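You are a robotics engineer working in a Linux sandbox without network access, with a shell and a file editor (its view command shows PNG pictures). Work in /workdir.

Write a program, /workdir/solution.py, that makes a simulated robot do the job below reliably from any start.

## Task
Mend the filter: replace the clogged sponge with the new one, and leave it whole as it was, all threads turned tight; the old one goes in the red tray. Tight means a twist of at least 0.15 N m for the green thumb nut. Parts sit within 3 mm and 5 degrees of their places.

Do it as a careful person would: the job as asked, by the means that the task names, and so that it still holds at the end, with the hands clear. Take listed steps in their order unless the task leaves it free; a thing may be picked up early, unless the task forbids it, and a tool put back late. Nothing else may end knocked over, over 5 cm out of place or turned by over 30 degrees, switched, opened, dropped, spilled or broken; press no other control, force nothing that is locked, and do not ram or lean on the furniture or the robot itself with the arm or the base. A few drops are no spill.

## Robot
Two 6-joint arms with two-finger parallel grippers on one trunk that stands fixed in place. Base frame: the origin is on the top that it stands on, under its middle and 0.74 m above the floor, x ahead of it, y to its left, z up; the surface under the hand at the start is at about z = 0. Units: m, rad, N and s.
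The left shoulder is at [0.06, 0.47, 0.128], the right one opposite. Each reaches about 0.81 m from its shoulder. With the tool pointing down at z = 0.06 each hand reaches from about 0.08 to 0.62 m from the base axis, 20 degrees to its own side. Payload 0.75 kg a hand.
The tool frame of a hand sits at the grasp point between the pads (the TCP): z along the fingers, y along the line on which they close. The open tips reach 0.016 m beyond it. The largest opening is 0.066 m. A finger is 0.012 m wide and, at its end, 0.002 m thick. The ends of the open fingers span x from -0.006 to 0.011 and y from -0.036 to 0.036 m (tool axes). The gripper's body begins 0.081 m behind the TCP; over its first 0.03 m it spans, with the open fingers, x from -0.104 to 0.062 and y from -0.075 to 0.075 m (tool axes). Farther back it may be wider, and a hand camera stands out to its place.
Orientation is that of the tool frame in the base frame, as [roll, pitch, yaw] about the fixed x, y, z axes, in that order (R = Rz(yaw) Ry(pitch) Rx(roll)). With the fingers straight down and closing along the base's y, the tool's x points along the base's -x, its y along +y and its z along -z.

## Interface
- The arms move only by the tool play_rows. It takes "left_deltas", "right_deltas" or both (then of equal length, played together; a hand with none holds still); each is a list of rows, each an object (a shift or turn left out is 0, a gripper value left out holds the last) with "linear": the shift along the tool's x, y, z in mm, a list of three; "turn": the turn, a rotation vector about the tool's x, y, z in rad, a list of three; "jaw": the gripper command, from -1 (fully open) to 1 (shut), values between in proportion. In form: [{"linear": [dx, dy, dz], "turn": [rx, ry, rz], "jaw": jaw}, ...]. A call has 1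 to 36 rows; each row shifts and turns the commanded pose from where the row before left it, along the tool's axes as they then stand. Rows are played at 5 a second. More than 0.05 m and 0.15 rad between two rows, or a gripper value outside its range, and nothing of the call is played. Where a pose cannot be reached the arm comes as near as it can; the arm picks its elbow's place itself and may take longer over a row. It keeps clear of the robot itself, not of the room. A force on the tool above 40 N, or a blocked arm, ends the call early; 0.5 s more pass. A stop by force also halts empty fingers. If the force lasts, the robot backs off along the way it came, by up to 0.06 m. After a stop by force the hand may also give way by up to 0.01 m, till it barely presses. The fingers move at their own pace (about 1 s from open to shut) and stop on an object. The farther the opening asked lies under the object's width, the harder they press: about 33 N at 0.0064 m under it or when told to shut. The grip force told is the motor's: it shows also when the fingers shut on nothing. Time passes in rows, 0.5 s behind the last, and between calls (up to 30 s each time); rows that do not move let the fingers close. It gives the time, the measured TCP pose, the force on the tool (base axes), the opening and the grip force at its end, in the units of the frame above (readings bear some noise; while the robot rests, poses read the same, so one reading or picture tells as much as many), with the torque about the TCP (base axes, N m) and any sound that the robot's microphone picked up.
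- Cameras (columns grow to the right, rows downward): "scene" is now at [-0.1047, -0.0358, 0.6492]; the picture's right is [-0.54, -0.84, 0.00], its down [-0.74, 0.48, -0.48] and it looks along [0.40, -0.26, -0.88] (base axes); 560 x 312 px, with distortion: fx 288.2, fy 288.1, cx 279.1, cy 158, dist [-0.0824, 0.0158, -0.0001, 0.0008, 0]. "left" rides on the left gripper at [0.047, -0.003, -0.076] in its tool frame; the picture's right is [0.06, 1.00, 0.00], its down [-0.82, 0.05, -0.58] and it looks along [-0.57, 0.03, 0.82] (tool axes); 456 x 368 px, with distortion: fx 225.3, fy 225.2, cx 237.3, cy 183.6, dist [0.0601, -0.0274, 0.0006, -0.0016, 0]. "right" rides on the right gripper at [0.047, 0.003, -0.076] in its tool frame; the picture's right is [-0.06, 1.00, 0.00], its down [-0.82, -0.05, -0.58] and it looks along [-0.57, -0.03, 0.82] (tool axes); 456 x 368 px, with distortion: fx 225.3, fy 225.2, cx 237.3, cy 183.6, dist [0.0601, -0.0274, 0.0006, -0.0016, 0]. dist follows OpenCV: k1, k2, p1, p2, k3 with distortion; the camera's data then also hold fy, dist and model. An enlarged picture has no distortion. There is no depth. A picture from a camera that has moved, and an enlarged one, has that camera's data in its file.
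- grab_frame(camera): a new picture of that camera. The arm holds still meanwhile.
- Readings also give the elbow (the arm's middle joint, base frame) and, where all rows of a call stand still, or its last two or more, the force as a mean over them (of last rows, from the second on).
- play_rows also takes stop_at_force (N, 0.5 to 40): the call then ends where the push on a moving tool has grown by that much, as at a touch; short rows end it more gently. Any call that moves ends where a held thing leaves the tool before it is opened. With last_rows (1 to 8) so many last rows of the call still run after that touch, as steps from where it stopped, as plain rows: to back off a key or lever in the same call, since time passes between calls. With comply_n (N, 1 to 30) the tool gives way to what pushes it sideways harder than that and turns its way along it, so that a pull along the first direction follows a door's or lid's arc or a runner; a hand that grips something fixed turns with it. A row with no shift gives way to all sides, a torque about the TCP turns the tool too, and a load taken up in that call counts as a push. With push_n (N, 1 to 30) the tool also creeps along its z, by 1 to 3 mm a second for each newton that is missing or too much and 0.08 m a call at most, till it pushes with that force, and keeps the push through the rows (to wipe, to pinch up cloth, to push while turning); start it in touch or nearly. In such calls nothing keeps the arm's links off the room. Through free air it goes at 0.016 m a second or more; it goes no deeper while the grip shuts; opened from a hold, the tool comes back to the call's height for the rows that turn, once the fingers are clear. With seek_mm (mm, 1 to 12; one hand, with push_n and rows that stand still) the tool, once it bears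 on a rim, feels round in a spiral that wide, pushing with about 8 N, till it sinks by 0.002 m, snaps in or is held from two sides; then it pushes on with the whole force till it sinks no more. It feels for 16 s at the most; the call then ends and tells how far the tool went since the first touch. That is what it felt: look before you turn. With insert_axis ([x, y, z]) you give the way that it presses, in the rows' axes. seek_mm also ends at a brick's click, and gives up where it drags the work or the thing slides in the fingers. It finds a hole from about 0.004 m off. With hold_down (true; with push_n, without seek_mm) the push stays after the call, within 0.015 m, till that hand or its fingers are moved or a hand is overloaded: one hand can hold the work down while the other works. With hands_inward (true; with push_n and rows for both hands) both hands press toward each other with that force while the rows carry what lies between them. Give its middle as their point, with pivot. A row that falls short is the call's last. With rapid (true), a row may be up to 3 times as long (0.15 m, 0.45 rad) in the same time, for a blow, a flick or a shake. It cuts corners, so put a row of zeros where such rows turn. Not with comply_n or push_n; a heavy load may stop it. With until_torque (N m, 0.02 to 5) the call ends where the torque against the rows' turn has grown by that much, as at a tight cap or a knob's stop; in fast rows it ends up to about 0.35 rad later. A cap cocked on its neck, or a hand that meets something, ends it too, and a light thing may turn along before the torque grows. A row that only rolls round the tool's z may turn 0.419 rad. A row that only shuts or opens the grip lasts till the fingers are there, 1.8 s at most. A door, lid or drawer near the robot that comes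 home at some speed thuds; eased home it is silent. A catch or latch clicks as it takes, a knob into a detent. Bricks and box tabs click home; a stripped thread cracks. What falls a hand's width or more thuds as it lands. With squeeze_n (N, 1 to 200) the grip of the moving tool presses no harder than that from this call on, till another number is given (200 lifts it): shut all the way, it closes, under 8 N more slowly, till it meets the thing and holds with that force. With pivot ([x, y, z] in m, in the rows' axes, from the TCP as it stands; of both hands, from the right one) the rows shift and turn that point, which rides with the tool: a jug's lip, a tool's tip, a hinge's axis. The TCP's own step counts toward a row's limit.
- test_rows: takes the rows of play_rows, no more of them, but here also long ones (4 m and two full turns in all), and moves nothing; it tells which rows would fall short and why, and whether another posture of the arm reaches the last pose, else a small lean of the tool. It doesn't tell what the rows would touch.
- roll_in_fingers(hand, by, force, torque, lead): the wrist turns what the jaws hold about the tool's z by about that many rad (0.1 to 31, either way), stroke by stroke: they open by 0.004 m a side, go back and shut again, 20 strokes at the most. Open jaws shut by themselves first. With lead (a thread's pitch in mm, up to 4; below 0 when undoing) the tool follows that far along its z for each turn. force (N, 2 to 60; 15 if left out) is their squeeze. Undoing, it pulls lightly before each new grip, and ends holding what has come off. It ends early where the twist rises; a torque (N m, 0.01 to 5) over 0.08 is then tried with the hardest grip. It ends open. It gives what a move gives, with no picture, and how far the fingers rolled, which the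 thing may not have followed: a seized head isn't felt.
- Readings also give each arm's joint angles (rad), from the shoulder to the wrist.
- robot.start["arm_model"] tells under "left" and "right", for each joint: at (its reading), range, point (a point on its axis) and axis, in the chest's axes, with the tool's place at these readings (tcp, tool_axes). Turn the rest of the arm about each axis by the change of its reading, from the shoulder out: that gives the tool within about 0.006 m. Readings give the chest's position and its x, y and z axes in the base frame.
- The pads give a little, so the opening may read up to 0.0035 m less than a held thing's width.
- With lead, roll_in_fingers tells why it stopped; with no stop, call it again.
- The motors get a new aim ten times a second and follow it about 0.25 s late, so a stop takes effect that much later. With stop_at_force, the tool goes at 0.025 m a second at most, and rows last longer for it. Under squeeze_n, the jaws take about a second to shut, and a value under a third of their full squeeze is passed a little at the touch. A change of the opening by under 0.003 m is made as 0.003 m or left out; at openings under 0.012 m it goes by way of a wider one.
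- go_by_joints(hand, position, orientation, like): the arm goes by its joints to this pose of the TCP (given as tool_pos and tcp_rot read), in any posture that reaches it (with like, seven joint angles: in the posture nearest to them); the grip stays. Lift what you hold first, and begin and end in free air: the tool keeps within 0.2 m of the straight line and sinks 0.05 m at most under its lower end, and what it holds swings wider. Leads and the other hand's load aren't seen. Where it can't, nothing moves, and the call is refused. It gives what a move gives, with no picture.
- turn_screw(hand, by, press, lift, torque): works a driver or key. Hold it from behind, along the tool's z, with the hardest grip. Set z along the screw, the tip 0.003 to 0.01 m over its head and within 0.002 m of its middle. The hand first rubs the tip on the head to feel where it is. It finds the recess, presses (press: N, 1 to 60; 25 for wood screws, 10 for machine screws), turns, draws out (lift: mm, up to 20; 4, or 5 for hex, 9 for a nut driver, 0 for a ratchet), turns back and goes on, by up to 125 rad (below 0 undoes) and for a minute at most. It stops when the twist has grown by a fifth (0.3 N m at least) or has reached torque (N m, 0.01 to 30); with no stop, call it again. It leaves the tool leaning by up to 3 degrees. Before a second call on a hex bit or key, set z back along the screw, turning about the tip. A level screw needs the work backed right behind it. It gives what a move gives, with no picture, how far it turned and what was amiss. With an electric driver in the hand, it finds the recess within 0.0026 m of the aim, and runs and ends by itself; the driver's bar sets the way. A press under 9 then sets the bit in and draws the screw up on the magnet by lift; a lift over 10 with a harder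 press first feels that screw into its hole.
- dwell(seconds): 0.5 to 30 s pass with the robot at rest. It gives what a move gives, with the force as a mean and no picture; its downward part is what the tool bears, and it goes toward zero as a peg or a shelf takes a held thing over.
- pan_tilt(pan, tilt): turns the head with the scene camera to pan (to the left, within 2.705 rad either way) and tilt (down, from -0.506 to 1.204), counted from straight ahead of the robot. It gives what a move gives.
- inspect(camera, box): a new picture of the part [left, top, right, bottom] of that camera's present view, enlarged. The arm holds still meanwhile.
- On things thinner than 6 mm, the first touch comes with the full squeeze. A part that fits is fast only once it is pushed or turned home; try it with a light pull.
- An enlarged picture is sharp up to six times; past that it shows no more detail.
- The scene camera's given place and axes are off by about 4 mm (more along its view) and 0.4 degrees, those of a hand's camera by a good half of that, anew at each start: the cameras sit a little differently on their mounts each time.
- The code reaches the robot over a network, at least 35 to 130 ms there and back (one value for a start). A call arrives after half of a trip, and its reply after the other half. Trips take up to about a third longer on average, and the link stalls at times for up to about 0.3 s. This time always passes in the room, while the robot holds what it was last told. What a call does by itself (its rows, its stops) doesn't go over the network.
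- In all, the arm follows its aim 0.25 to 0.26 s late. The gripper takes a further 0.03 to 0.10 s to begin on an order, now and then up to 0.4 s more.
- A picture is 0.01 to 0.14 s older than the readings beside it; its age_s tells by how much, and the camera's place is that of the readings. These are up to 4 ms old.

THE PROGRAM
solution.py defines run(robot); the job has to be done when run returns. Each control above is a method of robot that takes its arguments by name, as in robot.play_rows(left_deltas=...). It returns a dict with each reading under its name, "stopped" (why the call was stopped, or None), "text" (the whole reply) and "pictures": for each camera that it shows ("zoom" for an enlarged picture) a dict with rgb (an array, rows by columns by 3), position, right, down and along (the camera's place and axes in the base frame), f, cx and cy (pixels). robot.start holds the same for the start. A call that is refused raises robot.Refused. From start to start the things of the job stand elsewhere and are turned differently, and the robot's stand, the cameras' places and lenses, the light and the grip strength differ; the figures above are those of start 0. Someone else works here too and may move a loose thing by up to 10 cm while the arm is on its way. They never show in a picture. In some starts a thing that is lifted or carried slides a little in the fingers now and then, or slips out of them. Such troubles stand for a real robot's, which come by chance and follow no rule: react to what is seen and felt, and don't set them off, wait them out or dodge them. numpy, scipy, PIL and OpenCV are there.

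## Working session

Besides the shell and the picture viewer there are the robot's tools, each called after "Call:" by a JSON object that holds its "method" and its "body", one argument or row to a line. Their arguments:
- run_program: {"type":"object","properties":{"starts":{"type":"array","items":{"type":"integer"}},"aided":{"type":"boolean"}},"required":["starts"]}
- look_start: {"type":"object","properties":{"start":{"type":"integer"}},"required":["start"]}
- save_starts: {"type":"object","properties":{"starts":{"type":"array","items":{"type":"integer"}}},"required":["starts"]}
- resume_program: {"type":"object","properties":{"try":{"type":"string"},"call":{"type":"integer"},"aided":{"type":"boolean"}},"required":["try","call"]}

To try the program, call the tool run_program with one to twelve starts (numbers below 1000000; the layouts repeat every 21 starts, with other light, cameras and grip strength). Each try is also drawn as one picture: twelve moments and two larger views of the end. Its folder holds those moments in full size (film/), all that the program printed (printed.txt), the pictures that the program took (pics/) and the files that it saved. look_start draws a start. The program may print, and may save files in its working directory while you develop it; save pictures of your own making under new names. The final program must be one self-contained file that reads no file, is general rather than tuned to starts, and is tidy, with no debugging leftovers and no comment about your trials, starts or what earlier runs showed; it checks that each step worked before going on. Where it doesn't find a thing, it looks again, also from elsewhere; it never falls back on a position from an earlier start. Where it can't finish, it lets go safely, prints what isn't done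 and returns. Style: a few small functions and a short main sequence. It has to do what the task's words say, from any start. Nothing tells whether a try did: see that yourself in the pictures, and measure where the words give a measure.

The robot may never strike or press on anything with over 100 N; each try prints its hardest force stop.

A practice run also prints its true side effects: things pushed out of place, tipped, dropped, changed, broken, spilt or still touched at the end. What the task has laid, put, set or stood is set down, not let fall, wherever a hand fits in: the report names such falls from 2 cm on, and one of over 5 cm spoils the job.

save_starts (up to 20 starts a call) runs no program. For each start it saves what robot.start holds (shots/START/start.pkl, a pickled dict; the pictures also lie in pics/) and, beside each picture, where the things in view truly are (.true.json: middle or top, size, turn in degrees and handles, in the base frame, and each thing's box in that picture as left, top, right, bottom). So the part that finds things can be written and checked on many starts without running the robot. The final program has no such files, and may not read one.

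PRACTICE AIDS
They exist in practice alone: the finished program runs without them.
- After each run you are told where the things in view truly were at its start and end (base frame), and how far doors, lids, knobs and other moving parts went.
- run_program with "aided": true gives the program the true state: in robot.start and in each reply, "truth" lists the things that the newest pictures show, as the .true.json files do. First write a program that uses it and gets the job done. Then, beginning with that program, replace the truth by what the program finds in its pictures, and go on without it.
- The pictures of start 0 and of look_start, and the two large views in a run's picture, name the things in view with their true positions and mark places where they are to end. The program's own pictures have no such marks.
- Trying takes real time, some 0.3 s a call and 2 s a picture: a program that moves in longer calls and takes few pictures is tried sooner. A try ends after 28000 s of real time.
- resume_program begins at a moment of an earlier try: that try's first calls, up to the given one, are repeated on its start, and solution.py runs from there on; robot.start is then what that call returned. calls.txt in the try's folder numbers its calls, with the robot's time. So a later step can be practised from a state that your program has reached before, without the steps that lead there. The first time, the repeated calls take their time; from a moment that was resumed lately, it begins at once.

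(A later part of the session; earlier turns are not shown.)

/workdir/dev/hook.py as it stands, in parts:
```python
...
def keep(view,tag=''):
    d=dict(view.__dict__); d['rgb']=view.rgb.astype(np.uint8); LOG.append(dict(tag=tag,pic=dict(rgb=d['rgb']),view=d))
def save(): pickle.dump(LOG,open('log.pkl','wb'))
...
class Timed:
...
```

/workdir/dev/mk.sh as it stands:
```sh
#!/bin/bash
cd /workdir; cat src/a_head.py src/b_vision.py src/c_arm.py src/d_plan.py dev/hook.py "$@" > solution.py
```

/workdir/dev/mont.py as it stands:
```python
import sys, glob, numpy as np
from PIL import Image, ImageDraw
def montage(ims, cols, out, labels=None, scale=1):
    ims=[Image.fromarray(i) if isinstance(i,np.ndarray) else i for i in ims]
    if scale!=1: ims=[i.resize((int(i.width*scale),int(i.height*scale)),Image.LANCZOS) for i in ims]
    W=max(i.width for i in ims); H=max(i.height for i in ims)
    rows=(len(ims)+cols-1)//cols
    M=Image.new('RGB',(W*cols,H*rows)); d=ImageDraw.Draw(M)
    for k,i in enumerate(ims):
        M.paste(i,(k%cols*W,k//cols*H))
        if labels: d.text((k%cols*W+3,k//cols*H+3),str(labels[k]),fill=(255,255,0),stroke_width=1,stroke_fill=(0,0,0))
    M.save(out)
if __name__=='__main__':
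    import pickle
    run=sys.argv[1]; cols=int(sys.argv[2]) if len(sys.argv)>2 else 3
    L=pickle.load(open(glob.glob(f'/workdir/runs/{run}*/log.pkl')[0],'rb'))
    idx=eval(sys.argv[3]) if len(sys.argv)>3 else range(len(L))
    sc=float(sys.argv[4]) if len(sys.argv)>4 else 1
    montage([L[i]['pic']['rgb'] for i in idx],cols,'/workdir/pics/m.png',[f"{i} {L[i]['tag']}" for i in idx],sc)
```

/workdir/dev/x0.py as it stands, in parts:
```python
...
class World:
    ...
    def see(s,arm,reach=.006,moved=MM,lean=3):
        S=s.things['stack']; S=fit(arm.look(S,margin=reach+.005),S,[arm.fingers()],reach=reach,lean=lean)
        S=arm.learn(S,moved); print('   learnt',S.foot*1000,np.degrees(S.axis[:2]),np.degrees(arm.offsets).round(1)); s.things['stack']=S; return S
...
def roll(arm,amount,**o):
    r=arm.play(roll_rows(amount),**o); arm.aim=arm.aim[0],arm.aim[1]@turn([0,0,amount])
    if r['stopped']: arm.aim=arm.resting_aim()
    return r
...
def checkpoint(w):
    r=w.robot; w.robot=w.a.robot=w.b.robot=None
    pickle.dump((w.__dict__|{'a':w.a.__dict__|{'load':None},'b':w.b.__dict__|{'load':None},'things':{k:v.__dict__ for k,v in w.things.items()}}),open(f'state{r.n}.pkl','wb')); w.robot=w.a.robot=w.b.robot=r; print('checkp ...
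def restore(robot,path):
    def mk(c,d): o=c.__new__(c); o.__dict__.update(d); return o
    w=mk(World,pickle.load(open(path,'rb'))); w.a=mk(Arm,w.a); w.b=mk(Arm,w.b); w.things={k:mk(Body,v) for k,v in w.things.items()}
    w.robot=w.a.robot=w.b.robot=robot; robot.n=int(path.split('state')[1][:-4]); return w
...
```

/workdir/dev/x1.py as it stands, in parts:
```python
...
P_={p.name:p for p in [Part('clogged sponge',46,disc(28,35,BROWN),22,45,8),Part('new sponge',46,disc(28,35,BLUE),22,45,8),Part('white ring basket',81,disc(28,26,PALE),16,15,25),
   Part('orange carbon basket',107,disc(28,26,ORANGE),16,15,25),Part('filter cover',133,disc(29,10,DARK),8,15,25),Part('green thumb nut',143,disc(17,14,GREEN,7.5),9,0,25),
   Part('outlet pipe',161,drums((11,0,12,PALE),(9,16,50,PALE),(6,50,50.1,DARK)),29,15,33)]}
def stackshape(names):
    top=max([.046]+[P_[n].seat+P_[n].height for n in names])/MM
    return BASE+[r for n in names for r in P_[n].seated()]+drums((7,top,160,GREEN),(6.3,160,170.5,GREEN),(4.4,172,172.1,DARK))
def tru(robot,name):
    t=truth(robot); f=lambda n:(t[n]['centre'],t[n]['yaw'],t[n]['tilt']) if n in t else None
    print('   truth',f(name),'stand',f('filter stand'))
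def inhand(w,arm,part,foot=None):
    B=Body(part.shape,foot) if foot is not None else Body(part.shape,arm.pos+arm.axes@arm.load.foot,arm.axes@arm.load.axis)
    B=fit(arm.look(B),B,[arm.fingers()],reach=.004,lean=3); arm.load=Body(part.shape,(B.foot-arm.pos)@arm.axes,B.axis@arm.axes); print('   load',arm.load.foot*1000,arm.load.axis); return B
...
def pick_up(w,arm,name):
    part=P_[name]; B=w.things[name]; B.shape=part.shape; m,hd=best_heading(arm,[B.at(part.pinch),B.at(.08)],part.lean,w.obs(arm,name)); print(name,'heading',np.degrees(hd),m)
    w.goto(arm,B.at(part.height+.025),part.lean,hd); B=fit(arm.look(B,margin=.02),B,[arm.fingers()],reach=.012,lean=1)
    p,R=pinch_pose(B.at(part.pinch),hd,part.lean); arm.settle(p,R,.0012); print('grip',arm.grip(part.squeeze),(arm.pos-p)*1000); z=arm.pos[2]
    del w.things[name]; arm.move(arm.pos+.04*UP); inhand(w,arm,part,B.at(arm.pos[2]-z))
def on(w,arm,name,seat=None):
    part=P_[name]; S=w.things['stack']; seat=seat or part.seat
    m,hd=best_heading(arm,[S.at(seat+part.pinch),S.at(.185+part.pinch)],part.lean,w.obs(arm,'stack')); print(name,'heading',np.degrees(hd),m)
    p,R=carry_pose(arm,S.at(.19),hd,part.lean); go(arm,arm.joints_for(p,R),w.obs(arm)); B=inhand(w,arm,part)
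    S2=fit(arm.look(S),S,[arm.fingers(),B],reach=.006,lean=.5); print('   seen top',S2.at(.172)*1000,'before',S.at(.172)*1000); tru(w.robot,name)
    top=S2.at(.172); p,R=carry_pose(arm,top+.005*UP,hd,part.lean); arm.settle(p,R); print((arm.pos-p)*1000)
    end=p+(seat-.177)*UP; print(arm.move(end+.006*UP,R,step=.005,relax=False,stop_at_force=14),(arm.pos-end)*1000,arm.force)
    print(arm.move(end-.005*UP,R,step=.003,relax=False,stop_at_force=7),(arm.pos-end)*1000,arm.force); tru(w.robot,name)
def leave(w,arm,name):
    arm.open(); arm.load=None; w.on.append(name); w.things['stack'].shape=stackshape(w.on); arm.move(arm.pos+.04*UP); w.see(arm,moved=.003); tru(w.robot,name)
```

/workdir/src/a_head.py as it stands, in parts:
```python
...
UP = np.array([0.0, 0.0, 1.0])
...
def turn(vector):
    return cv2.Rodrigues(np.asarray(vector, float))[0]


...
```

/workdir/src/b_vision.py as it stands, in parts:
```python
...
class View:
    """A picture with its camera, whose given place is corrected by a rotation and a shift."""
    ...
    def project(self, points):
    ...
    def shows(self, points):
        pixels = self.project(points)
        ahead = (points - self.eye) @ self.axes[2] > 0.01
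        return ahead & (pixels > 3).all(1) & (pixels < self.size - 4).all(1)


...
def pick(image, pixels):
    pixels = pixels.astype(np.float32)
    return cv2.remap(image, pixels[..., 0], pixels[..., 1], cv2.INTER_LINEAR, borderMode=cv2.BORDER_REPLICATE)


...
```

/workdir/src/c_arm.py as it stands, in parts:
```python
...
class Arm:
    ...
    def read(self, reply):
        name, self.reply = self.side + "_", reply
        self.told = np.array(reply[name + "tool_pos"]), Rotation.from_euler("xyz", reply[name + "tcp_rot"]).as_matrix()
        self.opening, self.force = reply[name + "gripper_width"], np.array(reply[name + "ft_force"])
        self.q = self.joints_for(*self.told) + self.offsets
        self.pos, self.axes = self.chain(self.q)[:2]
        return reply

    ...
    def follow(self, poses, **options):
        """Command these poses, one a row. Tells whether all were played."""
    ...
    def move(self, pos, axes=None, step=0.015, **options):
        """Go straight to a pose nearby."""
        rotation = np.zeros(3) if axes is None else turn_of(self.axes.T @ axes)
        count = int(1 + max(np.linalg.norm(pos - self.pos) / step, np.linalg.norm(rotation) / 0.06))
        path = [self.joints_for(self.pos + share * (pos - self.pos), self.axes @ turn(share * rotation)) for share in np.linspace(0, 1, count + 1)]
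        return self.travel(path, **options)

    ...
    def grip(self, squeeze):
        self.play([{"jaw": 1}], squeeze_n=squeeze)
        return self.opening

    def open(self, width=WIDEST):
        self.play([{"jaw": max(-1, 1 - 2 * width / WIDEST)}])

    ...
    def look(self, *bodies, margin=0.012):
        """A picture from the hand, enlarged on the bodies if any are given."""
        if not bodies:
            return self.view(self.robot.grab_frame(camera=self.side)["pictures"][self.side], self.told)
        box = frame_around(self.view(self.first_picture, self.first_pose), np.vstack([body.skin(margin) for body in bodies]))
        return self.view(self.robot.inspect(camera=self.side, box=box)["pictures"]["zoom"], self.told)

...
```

View /workdir/pics/m.png

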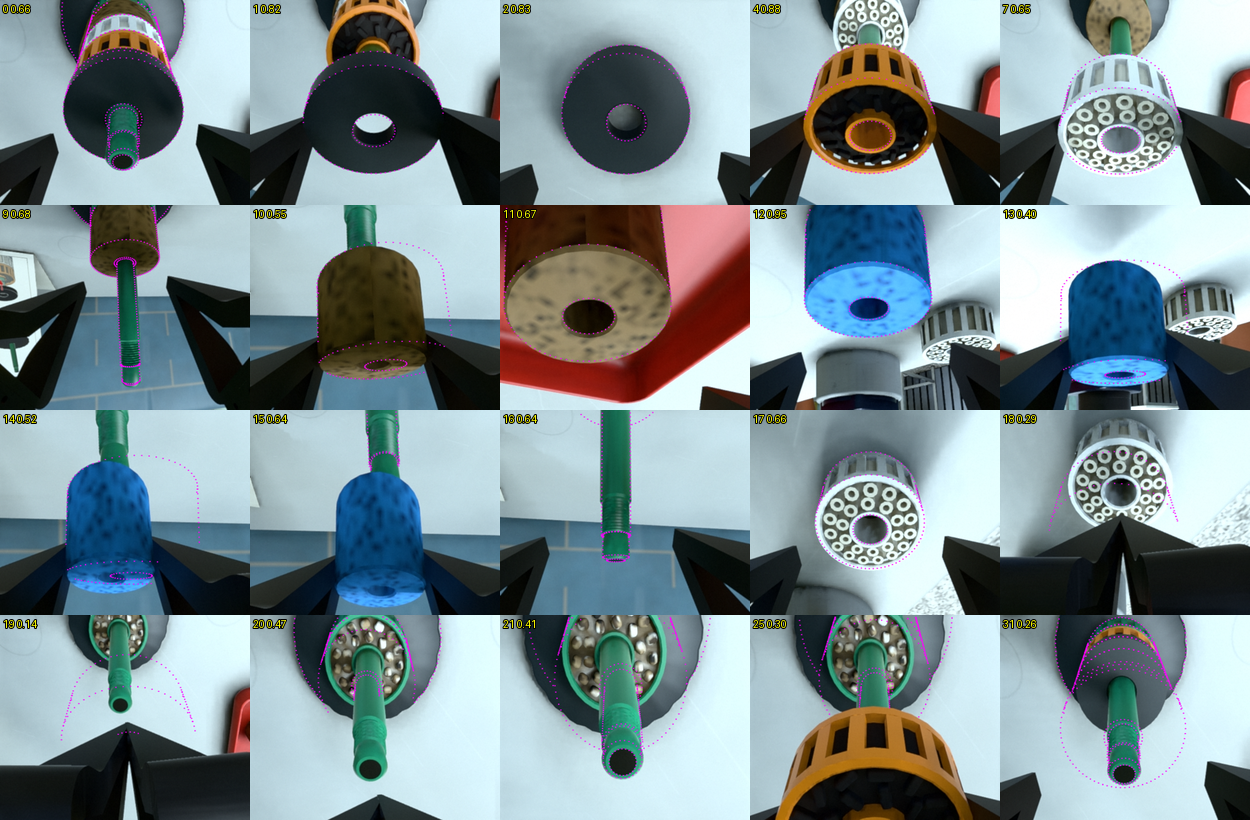

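View /workdir/runs/018_start1/film.png

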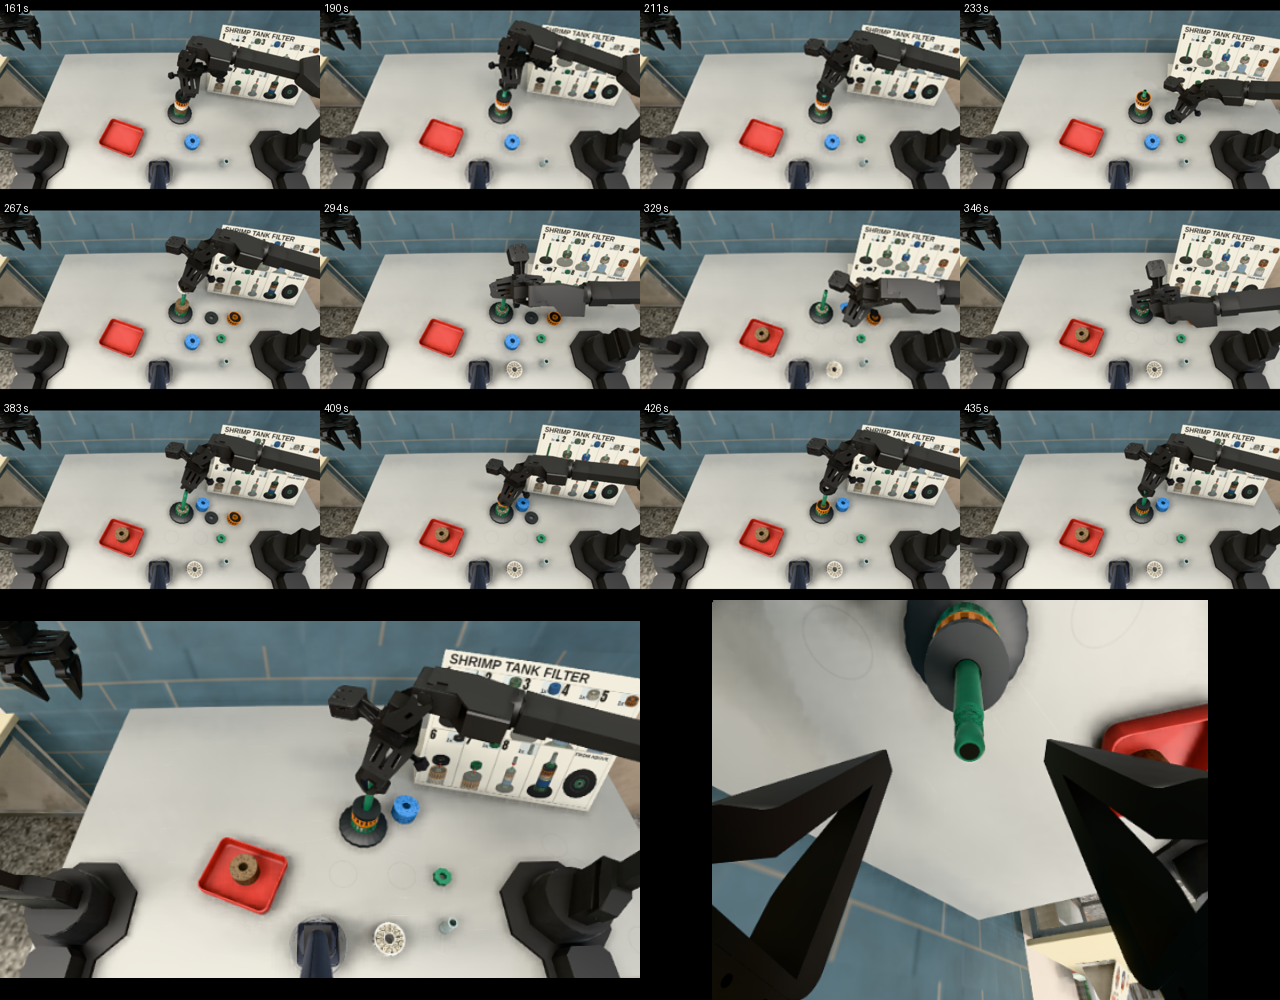

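```bash
cd /workdir; awk '{r+=$4; s+=$6} END {print r,s}' runs/018_start1/times.txt; grep -n ">>" runs/018_start1/printed.txt; sed -n '88,100p' runs/018_start1/printed.txt | cut -c1-160
```

```text
195.5 223.9
64:   >> ['heard: thud']
orange carbon basket heading 40.0 0.0142117356339354
  fit#22 score 0.88 moved [ 0.9 -0.1 -0.1] lean [-0.5 -0. ] foot [ 0.2233 -0.3263  0.0003]
grip 0.053 [ 0.0491 -0.2824 -0.3255]
  fit#23 score 0.91 moved [ 0.5 -1.8  0.2] lean [-0.5  0.4] foot [ 0.2236 -0.3283  0.0392]
   load [ 6.4535 -1.0545 24.9958] [-0.2493  0.007  -0.9684]
orange carbon basket heading 59.99999999999999 0.029662271857517512
  fit#24 score 0.90 moved [-0.6  0.2 -0.2] lean [0.4 0.2] foot [ 0.2564 -0.1004  0.1903]
   load [ 6.5854 -0.424  25.1645] [-0.2477  0.005  -0.9688]
  fit#25 score 0.30 moved [-0.8 -0.7 -2. ] lean [2.1 0.9] foot [ 0.2496 -0.1038 -0.0005]
   seen top [ 255.8255 -101.0895  171.3823] before [ 256.236  -100.0717  173.3436]
   truth None stand None
[0.368  0.1619 0.0694]
True [0.3445 0.6865 7.0435] [1.6 3.  2.7]
```

```bash
cd /workdir; cat > dev/e3.py <<'EOF'
def run(robot):
  try:
    robot=Timed(robot); w=restore(robot,'/workdir/runs/017_start1/state112.pkl'); a=w.a; n='green thumb nut'; part=P_[n]
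    w.on=['clogged sponge','white ring basket','orange carbon basket','filter cover']; S=w.things['stack']; S.shape=stackshape(w.on); S.foot=np.array([.2548,-.0932,0]); w.things['outlet pipe']=w.things.pop('pipe')
    B=inhand(w,a,part,a.pos-.0175*UP); on(w,a,n,seat=.153); a.follow([(a.aim[0]-.002*UP,a.aim[1])]); 
    for k in range(9):
        print(k,a.grip(20),a.pos*1000,a.force,a.q[5])
        r=roll(a,2.7-a.q[5],until_torque=.1); print('   ',r['stopped'],a.pos*1000,a.force,r['right_torque'],a.q[5]); tru(robot,n)
        if r['stopped']: break
        a.follow([(a.aim[0]-.0013*UP,a.aim[1])]); a.open(.046); roll(a,-5.4)
    a.open(.046); roll(a,-1.5-a.q[5]); checkpoint(w); a.grip(33); a.follow([(a.aim[0]-.010*UP,a.aim[1])]); print(a.force)
    for k in range(14):
        r=roll(a,.03); print(k,round(a.q[5],3),r['right_torque'],a.force); 
        if k%2: tru(robot,n)
        if abs(r['right_torque'][2])>.45: break
    a.follow([(a.aim[0]+.010*UP,a.aim[1])]); a.open(); a.load=None; a.move(a.pos+.04*UP); w.on.append(n); S.shape=stackshape(w.on); w.see(a,moved=.003); tru(robot,n)
    n='outlet pipe'; pick_up(w,a,n); checkpoint(w); on(w,a,n)
    for k in range(6):
        a.follow([(a.aim[0]-.004*UP,a.aim[1])]*2); print(a.pos*1000,a.force); tru(robot,n)
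        if a.force[2]>30: break
    a.move(a.pos); keep(a.look(),'pushed'); a.move(a.pos+.004*UP); print(a.force); tru(robot,n); a.move(a.pos-.004*UP); leave(w,a,n)
  finally: save()
EOF
dev/mk.sh dev/x0.py dev/x1.py dev/e3.py
```

```text
(no output)
```

Call:
{"method": "resume_program", "body": {
  "try": "017_start1",
  "call": 112,
  "aided": true
}}

```text
start 1: the program ran to its end; ended at 299 s after 102 calls; force stops 0; side effects: none; picture: runs/019_start1/film.png
truly, at the start (base frame, m): filter stand middle [0.251, -0.09, 0.086], turned -162.0 degrees; green gravel basket middle [0.251, -0.09, 0.033], turned -162.0 degrees; new sponge middle [0.116, -0.13, 0.018], turned -115.0 degrees; white ring basket middle [0.251, -0.09, 0.094], turned -162.0 degrees; orange carbon basket middle [0.251, -0.09, 0.12], turned -162.0 degrees; filter cover middle [0.251, -0.09, 0.138], turned -162.0 degrees; green thumb nut middle [0.251, -0.09, 0.15], turned -162.0 degrees; outlet pipe middle [0.251, -0.09, 0.186], turned -162.0 degrees; clogged sponge middle [0.251, -0.09, 0.063], turned -162.0 degrees; tower scrap top [0.137, 0.149, 0.004], turned -110.0 degrees; leaflet middle [0.422, -0.455, 0.133], turned -101.0 degrees
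truly, at the end (base frame, m): filter stand middle [0.244, -0.104, 0.086], turned 111.0 degrees; green gravel basket middle [0.244, -0.104, 0.033], turned 111.0 degrees; new sponge middle [0.116, -0.13, 0.018], turned -115.0 degrees; white ring basket middle [0.245, -0.104, 0.094], turned 109.0 degrees; orange carbon basket middle [0.245, -0.104, 0.12], turned 21.0 degrees; filter cover middle [0.244, -0.103, 0.138], turned 3.0 degrees; green thumb nut middle [0.244, -0.104, 0.156], turned -97.0 degrees; outlet pipe middle [0.299, -0.011, 0.01], turned 173.0 degrees; clogged sponge middle [0.243, -0.104, 0.064], turned 110.0 degrees; tower scrap top [0.137, 0.149, 0.004], turned -110.0 degrees; red tray middle [0.137, 0.149, 0.015], turned -110.0 degrees; leaflet middle [0.422, -0.455, 0.133], turned -101.0 degrees
 -96.0, 2) stand ([0.246, -0.102, 0.088], 110.0, 2)
  fit#3 score 0.27 moved [-4.7 -5.9 -6.2] lean [1.8 0.9] foot [ 0.2465 -0.1014 -0.0061]
   learnt [248.9245 -99.2675  -2.8594] [1.3651 0.4547] [-0.1 -0.1 -0.8 -0.7  0.9  1.6]
   truth ([0.244, -0.104, 0.156], -97.0, 0) stand ([0.244, -0.104, 0.086], 111.0, 0)
outlet pipe heading 100.0 0.025886340693394214
  fit#4 score 0.88 moved [-0.5  3.9  2. ] lean [-0.4 -0.5] foot [ 0.0327 -0.2358  0.002 ]
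grip 0.0156 [ 0.5992  0.2057 -0.4093]
  fit#5 score 0.77 moved [1.  1.6 0.3] lean [-0.1 -0.8] foot [ 0.0335 -0.2342  0.0415]
   load [10.0104 -0.2439 37.2703] [-0.2436  0.0047 -0.9699]
checkpoint 183
outlet pipe heading 59.99999999999999 0.029635247485758888
  fit#6 score 0.85 moved [0.1 0.1 0. ] lean [0.4 0.1] foot [ 0.2525 -0.0986  0.1866]
   load [ 9.859  -0.1748 37.265 ] [-0.2441  0.0027 -0.9697]
  fit#7 score 0.65 moved [-5.1 -4.3  6.6] lean [-0.4 -0.3] foot [ 0.2474 -0.102   0.0038]
   seen top [ 246.1515 -102.9537  175.7434] before [253.0223 -97.9024 169.0863]
   truth ([0.252, -0.099, 0.208], 174.0, 1) stand ([0.244, -0.104, 0.086], 111.0, 0)
[0.246  0.0541 0.2978]
True [-0.8894 -0.0639  4.6958] [1. 1. 3.]
False [-1.2885 -0.7415  2.9829] [-1.1 -2.4 -3.1]
   truth ([0.244, -0.104, 0.189], 174.0, 1) stand ([0.244, -0.104, 0.086], 111.0, 0)
[ 245.1293 -103.3631  206.266 ] [-1.5 -2.9 -0.5]
   truth ([0.244, -0.105, 0.189], 174.0, 1) stand ([0.244, -0.105, 0.086], 111.0, 0)
[ 245.6247 -102.6553  206.0588] [-0.6  1.1 13.6]
   truth ([0.244, -0.104, 0.189], 174.0, 1) stand ([0.244, -0.104, 0.086], 111.0, 0)
[ 246.0205 -102.3445  206.1546] [-0.5 -0.2 15.7]
   truth ([0.245, -0.103, 0.189], 174.0, 1) stand ([0.244, -0.104, 0.086], 111.0, 0)
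[ 245.9188 -102.3283  206.0509] [-2.2 -0.9 18.8]
   truth ([0.245, -0.103, 0.189], 174.0, 0) stand ([0.244, -0.104, 0.086], 111.0, 0)
[ 246.2183 -101.707   205.9499] [-2.  -0.6 23.3]
   truth ([0.245, -0.102, 0.189], 174.0, 1) stand ([0.244, -0.104, 0.086], 111.0, 0)
[ 246.41   -100.8929  206.1404] [-1.1 -1.5 28.5]
   truth ([0.245, -0.102, 0.189], 174.0, 1) stand ([0.244, -0.103, 0.086], 111.0, 1)
[-0.1  0.7  2.5]
   truth ([0.245, -0.1, 0.198], 174.0, 1) stand ([0.244, -0.104, 0.086], 111.0, 0)
   >> ['heard: thud']
  fit#9 score 0.47 moved [-5.2 -3.9  6.5] lean [-0.4  0.4] foot [ 0.2477 -0.103   0.0036]
   learnt [ 246.9104 -103.5428    2.1368] [-0.2703  0.5071] [-0.1  0.  -0.7 -0.6  0.9  1.6]
   truth ([0.299, -0.011, 0.01], 173.0, 94) stand ([0.244, -0.104, 0.086], 111.0, 0)
```

```bash
cd /workdir; head -62 runs/019_start1/printed.txt | cut -c1-170;  python dev/mont.py 019 5 "[0,1,2,3,5,6,7,8,9]" 0.55
```

```text
  fit#0 score 0.42 moved [-0.2 -6.3 -5.4] lean [-3.4  1.7] foot [ 0.2548 -0.0976  0.1879]
   load [-6.5446  0.6738 22.9258] [ 0.0269 -0.0583 -0.9979]
green thumb nut heading 59.99999999999999 0.02979681631610236
  fit#1 score 0.53 moved [-0.4 -0.6 -1.7] lean [-0.2 -1.3] foot [ 0.2543 -0.0941  0.1898]
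   load [-6.0656  0.8542 24.6521] [ 0.0434 -0.0645 -0.997 ]
  fit#2 score 0.69 moved [ 0.2 -0.3 -0.2] lean [-0.3  0.2] foot [ 0.2555 -0.0943 -0.0002]
   seen top [254.6478 -93.5834 171.7818] before [254.781  -93.8429 171.9988]
   truth ([0.253, -0.096, 0.201], -64.0, 3) stand ([0.255, -0.094, 0.086], -134.0, 0)
[-0.348   0.3018 -0.2515]
True [ 0.6085 -0.3978  5.3311] [1.1 4.  3.9]
True [ 0.3448 -0.4413 -3.3656] [2.5 3.3 3.6]
   truth ([0.254, -0.095, 0.161], -65.0, 4) stand ([0.254, -0.095, 0.086], -134.0, 0)
0 0.0347 [251.7589 -97.7606 172.4129] [3.3 2.5 9.3] 0.08871689551917045
    None [251.1598 -97.7554 171.2127] [ 1.1 -2.2  3. ] [0.07, 0.0, 0.05] 2.692154427286081
   truth ([0.252, -0.102, 0.16], 143.0, 2) stand ([0.254, -0.101, 0.088], -142.0, 2)
1 0.0343 [252.7633 -99.1412 166.4395] [ 1.  -1.2  2.4] -2.704671498045731
    None [250.8694 -98.4302 165.1318] [1.5 2.  2.9] [-0.16, 0.31, 0.05] 2.6878781736260646
   truth ([0.251, -0.096, 0.159], -105.0, 2) stand ([0.253, -0.096, 0.087], -151.0, 2)
2 0.0354 [252.369  -98.3318 164.4285] [2.9 2.6 5.7] -2.6974251583324267
    None [251.7741 -98.125  163.7288] [2.1 2.1 4.1] [-0.1, 0.19, 0.05] 2.6892344463755142
   truth ([0.252, -0.095, 0.159], -38.0, 4) stand ([0.255, -0.097, 0.089], -162.0, 3)
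3 0.035 [252.2742 -99.0199 162.5341] [-0.1 -2.1  1.8] -2.7000085494893193
    stopped in row 11 (right hand): the torque grew by the amount asked; the commanded pose is now the measured one [250.9759 -99.9166 163.6476] [ 0.2  0.5 -3.6] [-0.03, 
   truth ([0.245, -0.101, 0.159], -148.0, 4) stand ([0.245, -0.105, 0.089], 119.0, 4)
checkpoint 147
[-2.4 -1.9 16. ]
0 -1.473 [-0.74, 0.3, -0.04] [-3.3 -2.2 16.4]
1 -1.446 [-0.4, 0.3, 0.02] [-4.7 -3.9  9.1]
   truth ([0.253, -0.104, 0.16], -76.0, 4) stand ([0.25, -0.107, 0.089], 121.0, 4)
2 -1.417 [-0.42, 0.29, 0.02] [-5.  -5.   9.3]
3 -1.379 [-0.47, 0.45, -0.02] [-3.2 -0.8 17.5]
   truth ([0.252, -0.104, 0.159], -80.0, 4) stand ([0.249, -0.107, 0.089], 119.0, 4)
4 -1.357 [-0.23, 0.21, 0.0] [-4.8 -4.1  9.5]
5 -1.318 [-0.48, 0.5, 0.03] [-3.7 -1.7 14.8]
   truth ([0.252, -0.104, 0.159], -83.0, 3) stand ([0.248, -0.106, 0.089], 118.0, 3)
6 -1.288 [-0.57, 0.5, 0.01] [-4.2 -1.2 14.7]
7 -1.262 [-0.46, 0.45, 0.06] [-3.4  0.9 14.9]
   truth ([0.251, -0.103, 0.159], -86.0, 3) stand ([0.248, -0.106, 0.088], 117.0, 3)
8 -1.235 [-0.46, 0.42, 0.01] [-4.4  0.7 13.6]
9 -1.196 [-0.4, 0.39, -0.01] [-4.8 -0.2 11.3]
   truth ([0.25, -0.102, 0.159], -90.0, 3) stand ([0.247, -0.104, 0.088], 114.0, 3)
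10 -1.172 [-0.06, 0.34, 0.04] [-4.6 -1.5  8.4]
11 -1.14 [-0.12, 0.32, 0.06] [-5.8 -2.7  7.5]
   truth ([0.249, -0.103, 0.158], -93.0, 2) stand ([0.246, -0.103, 0.088], 112.0, 3)
12 -1.107 [-0.16, 0.3, -0.01] [-4.9 -0.1  7.2]
13 -1.083 [0.01, 0.09, 0.03] [-4.9 -0.8  4.7]
   truth ([0.249, -0.102, 0.158], -96.0, 2) stand ([0.246, -0.102, 0.088], 110.0, 2)
  fit#3 score 0.27 moved [-4.7 -5.9 -6.2] lean [1.8 0.9] foot [ 0.2465 -0.1014 -0.0061]
   learnt [248.9245 -99.2675  -2.8594] [1.3651 0.4547] [-0.1 -0.1 -0.8 -0.7  0.9  1.6]
   truth ([0.244, -0.104, 0.156], -97.0, 0) stand ([0.244, -0.104, 0.086], 111.0, 0)
outlet pipe heading 100.0 0.025886340693394214
  fit#4 score 0.88 moved [-0.5  3.9  2. ] lean [-0.4 -0.5] foot [ 0.0327 -0.2358  0.002 ]
grip 0.0156 [ 0.5992  0.2057 -0.4093]
  fit#5 score 0.77 moved [1.  1.6 0.3] lean [-0.1 -0.8] foot [ 0.0335 -0.2342  0.0415]
   load [10.0104 -0.2439 37.2703] [-0.2436  0.0047 -0.9699]
checkpoint 183
outlet pipe heading 59.99999999999999 0.029635247485758888
  fit#6 score 0.85 moved [0.1 0.1 0. ] lean [0.4 0.1] foot [ 0.2525 -0.0986  0.1866]
   load [ 9.859  -0.1748 37.265 ] [-0.2441  0.0027 -0.9697]
  fit#7 score 0.65 moved [-5.1 -4.3  6.6] lean [-0.4 -0.3] foot [ 0.2474 -0.102   0.0038]
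   seen top [ 246.1515 -102.9537  175.7434] before [253.0223 -97.9024 169.0863]
   truth ([0.252, -0.099, 0.208], 174.0, 1) stand ([0.244, -0.104, 0.086], 111.0, 0)
```

View /workdir/pics/m.png

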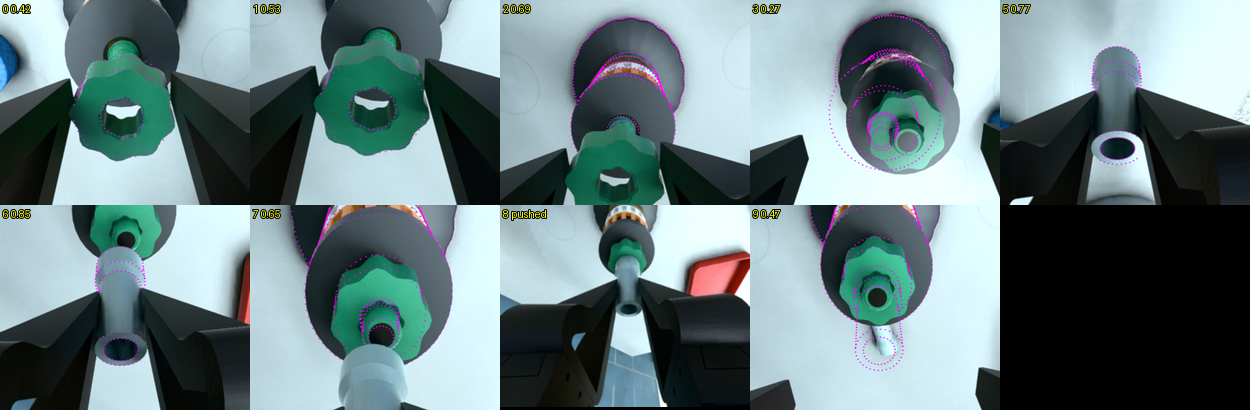

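```bash
cd /workdir; python - <<'EOF'
import sys; sys.path.insert(0,'dev')
from mont import montage
from PIL import Image
S=[2,3,6,7,8,9,11,12,14,15,16,18]
montage([Image.open(f'shots/{s}/pics/000_scene.png') for s in S],3,'pics/m.png',S,0.85)
EOF
```

```text
(no output)
```

View /workdir/pics/m.png

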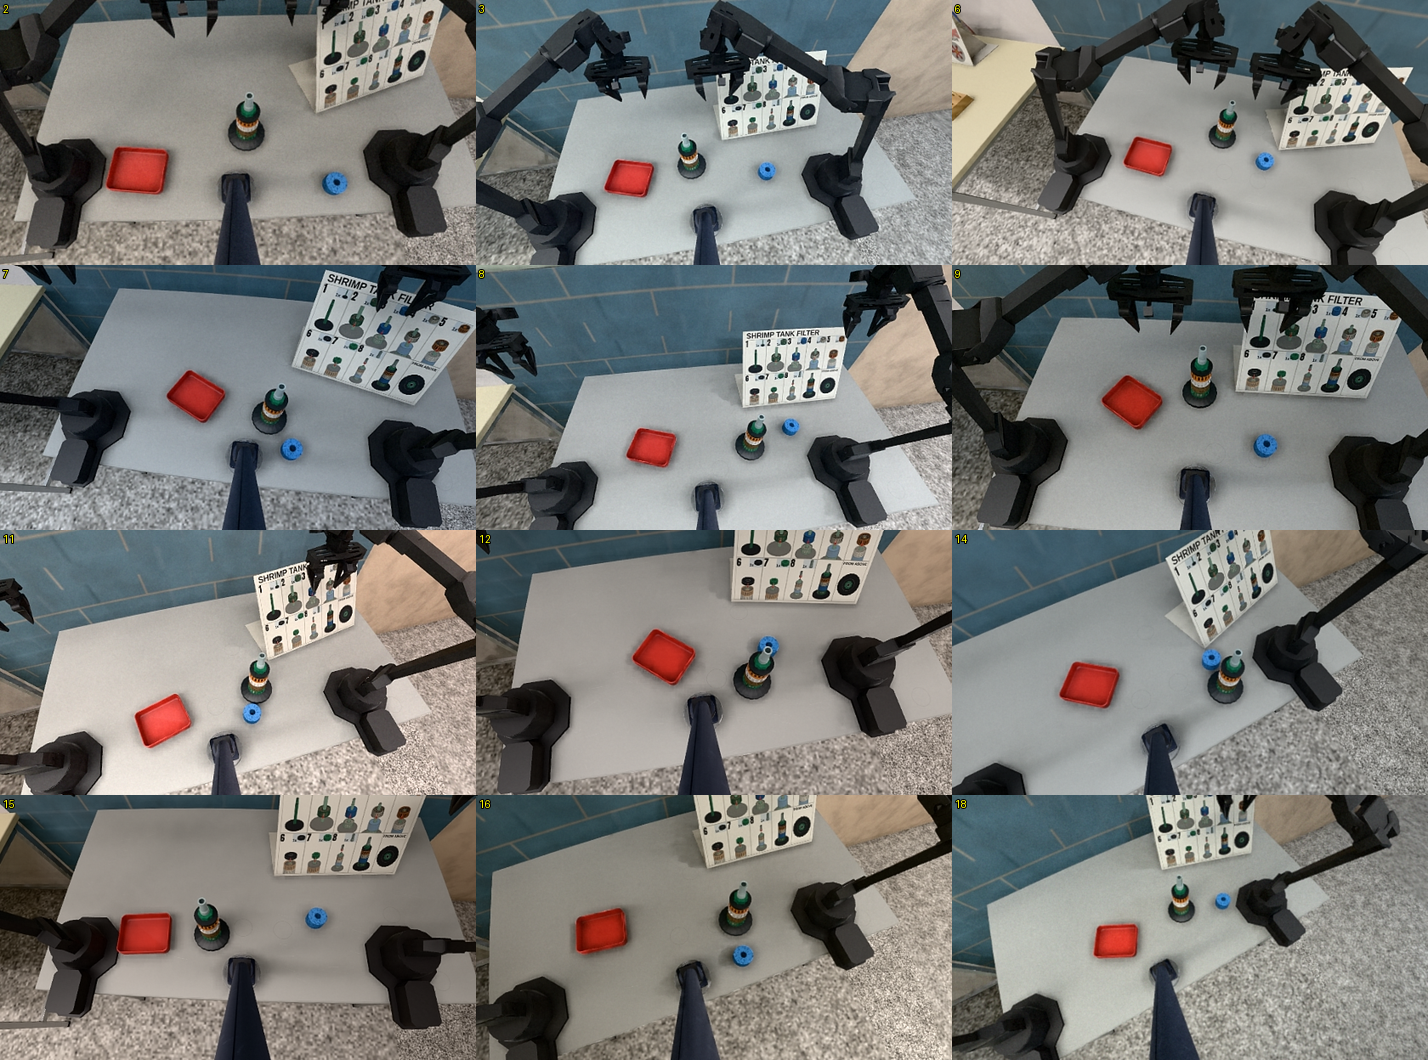

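```bash
cd /workdir; cat > dev/t8.py <<'EOF'
import pickle,json,sys
sys.path.insert(0,'dev')
from mont import montage
exec(open('src/a_head.py').read()+open('src/b_vision.py').read())
CELL=0.0025
GRID=np.stack(np.meshgrid(np.arange(-0.12,0.6,CELL),np.arange(-0.72,0.55,CELL),[0],indexing='ij'),-1)[:,:,0]
ims=[]
for s in [2,3,6,7,8,9,11,14,15,16,18,0]:
    st=pickle.load(open(f'shots/{s}/start.pkl','rb')); v=View(st['pictures']['scene'])
    px=v.project(GRID.reshape(-1,3)).reshape(*GRID.shape[:2],2); ok=v.shows(GRID.reshape(-1,3)).reshape(GRID.shape[:2])
    L=np.log(pick(cv2.GaussianBlur(v.rgb,(0,0),.8),px)+12)
    core=ok&(GRID[...,0]>0.03)&(GRID[...,0]<.45)&(abs(GRID[...,1])<.35)
    L-=np.median(L[core],0)
    warm=(L[...,0]+L[...,1])/2-L[...,2]; rg=L[...,0]-L[...,1]; br=L.mean(-1)
    im=np.stack([warm*900+100,rg*600+100,br*300+130],-1)*ok[...,None]
    im=np.clip(im,0,255).astype(np.uint8).copy()
    T={t['name']:t for t in json.load(open(f'shots/{s}/pics/000_scene.true.json'))['things']}; t=T['leaflet']
    P=np.array([[-.21,-.0965,0],[.21,-.0965,0],[.21,.0965,0],[-.21,.0965,0]])@turn([0,0,np.radians(t['yaw'])]).T+t['centre']
    cv2.polylines(im,[((P[:,:2]-GRID[0,0,:2])/CELL)[:,::-1].astype(np.int32)],True,(255,255,255),1)
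    ims.append(im[::-1,::-1].copy())
montage(ims,3,'pics/m.png',None,0.9)
EOF
python dev/t8.py
```

```text
(no output)
```

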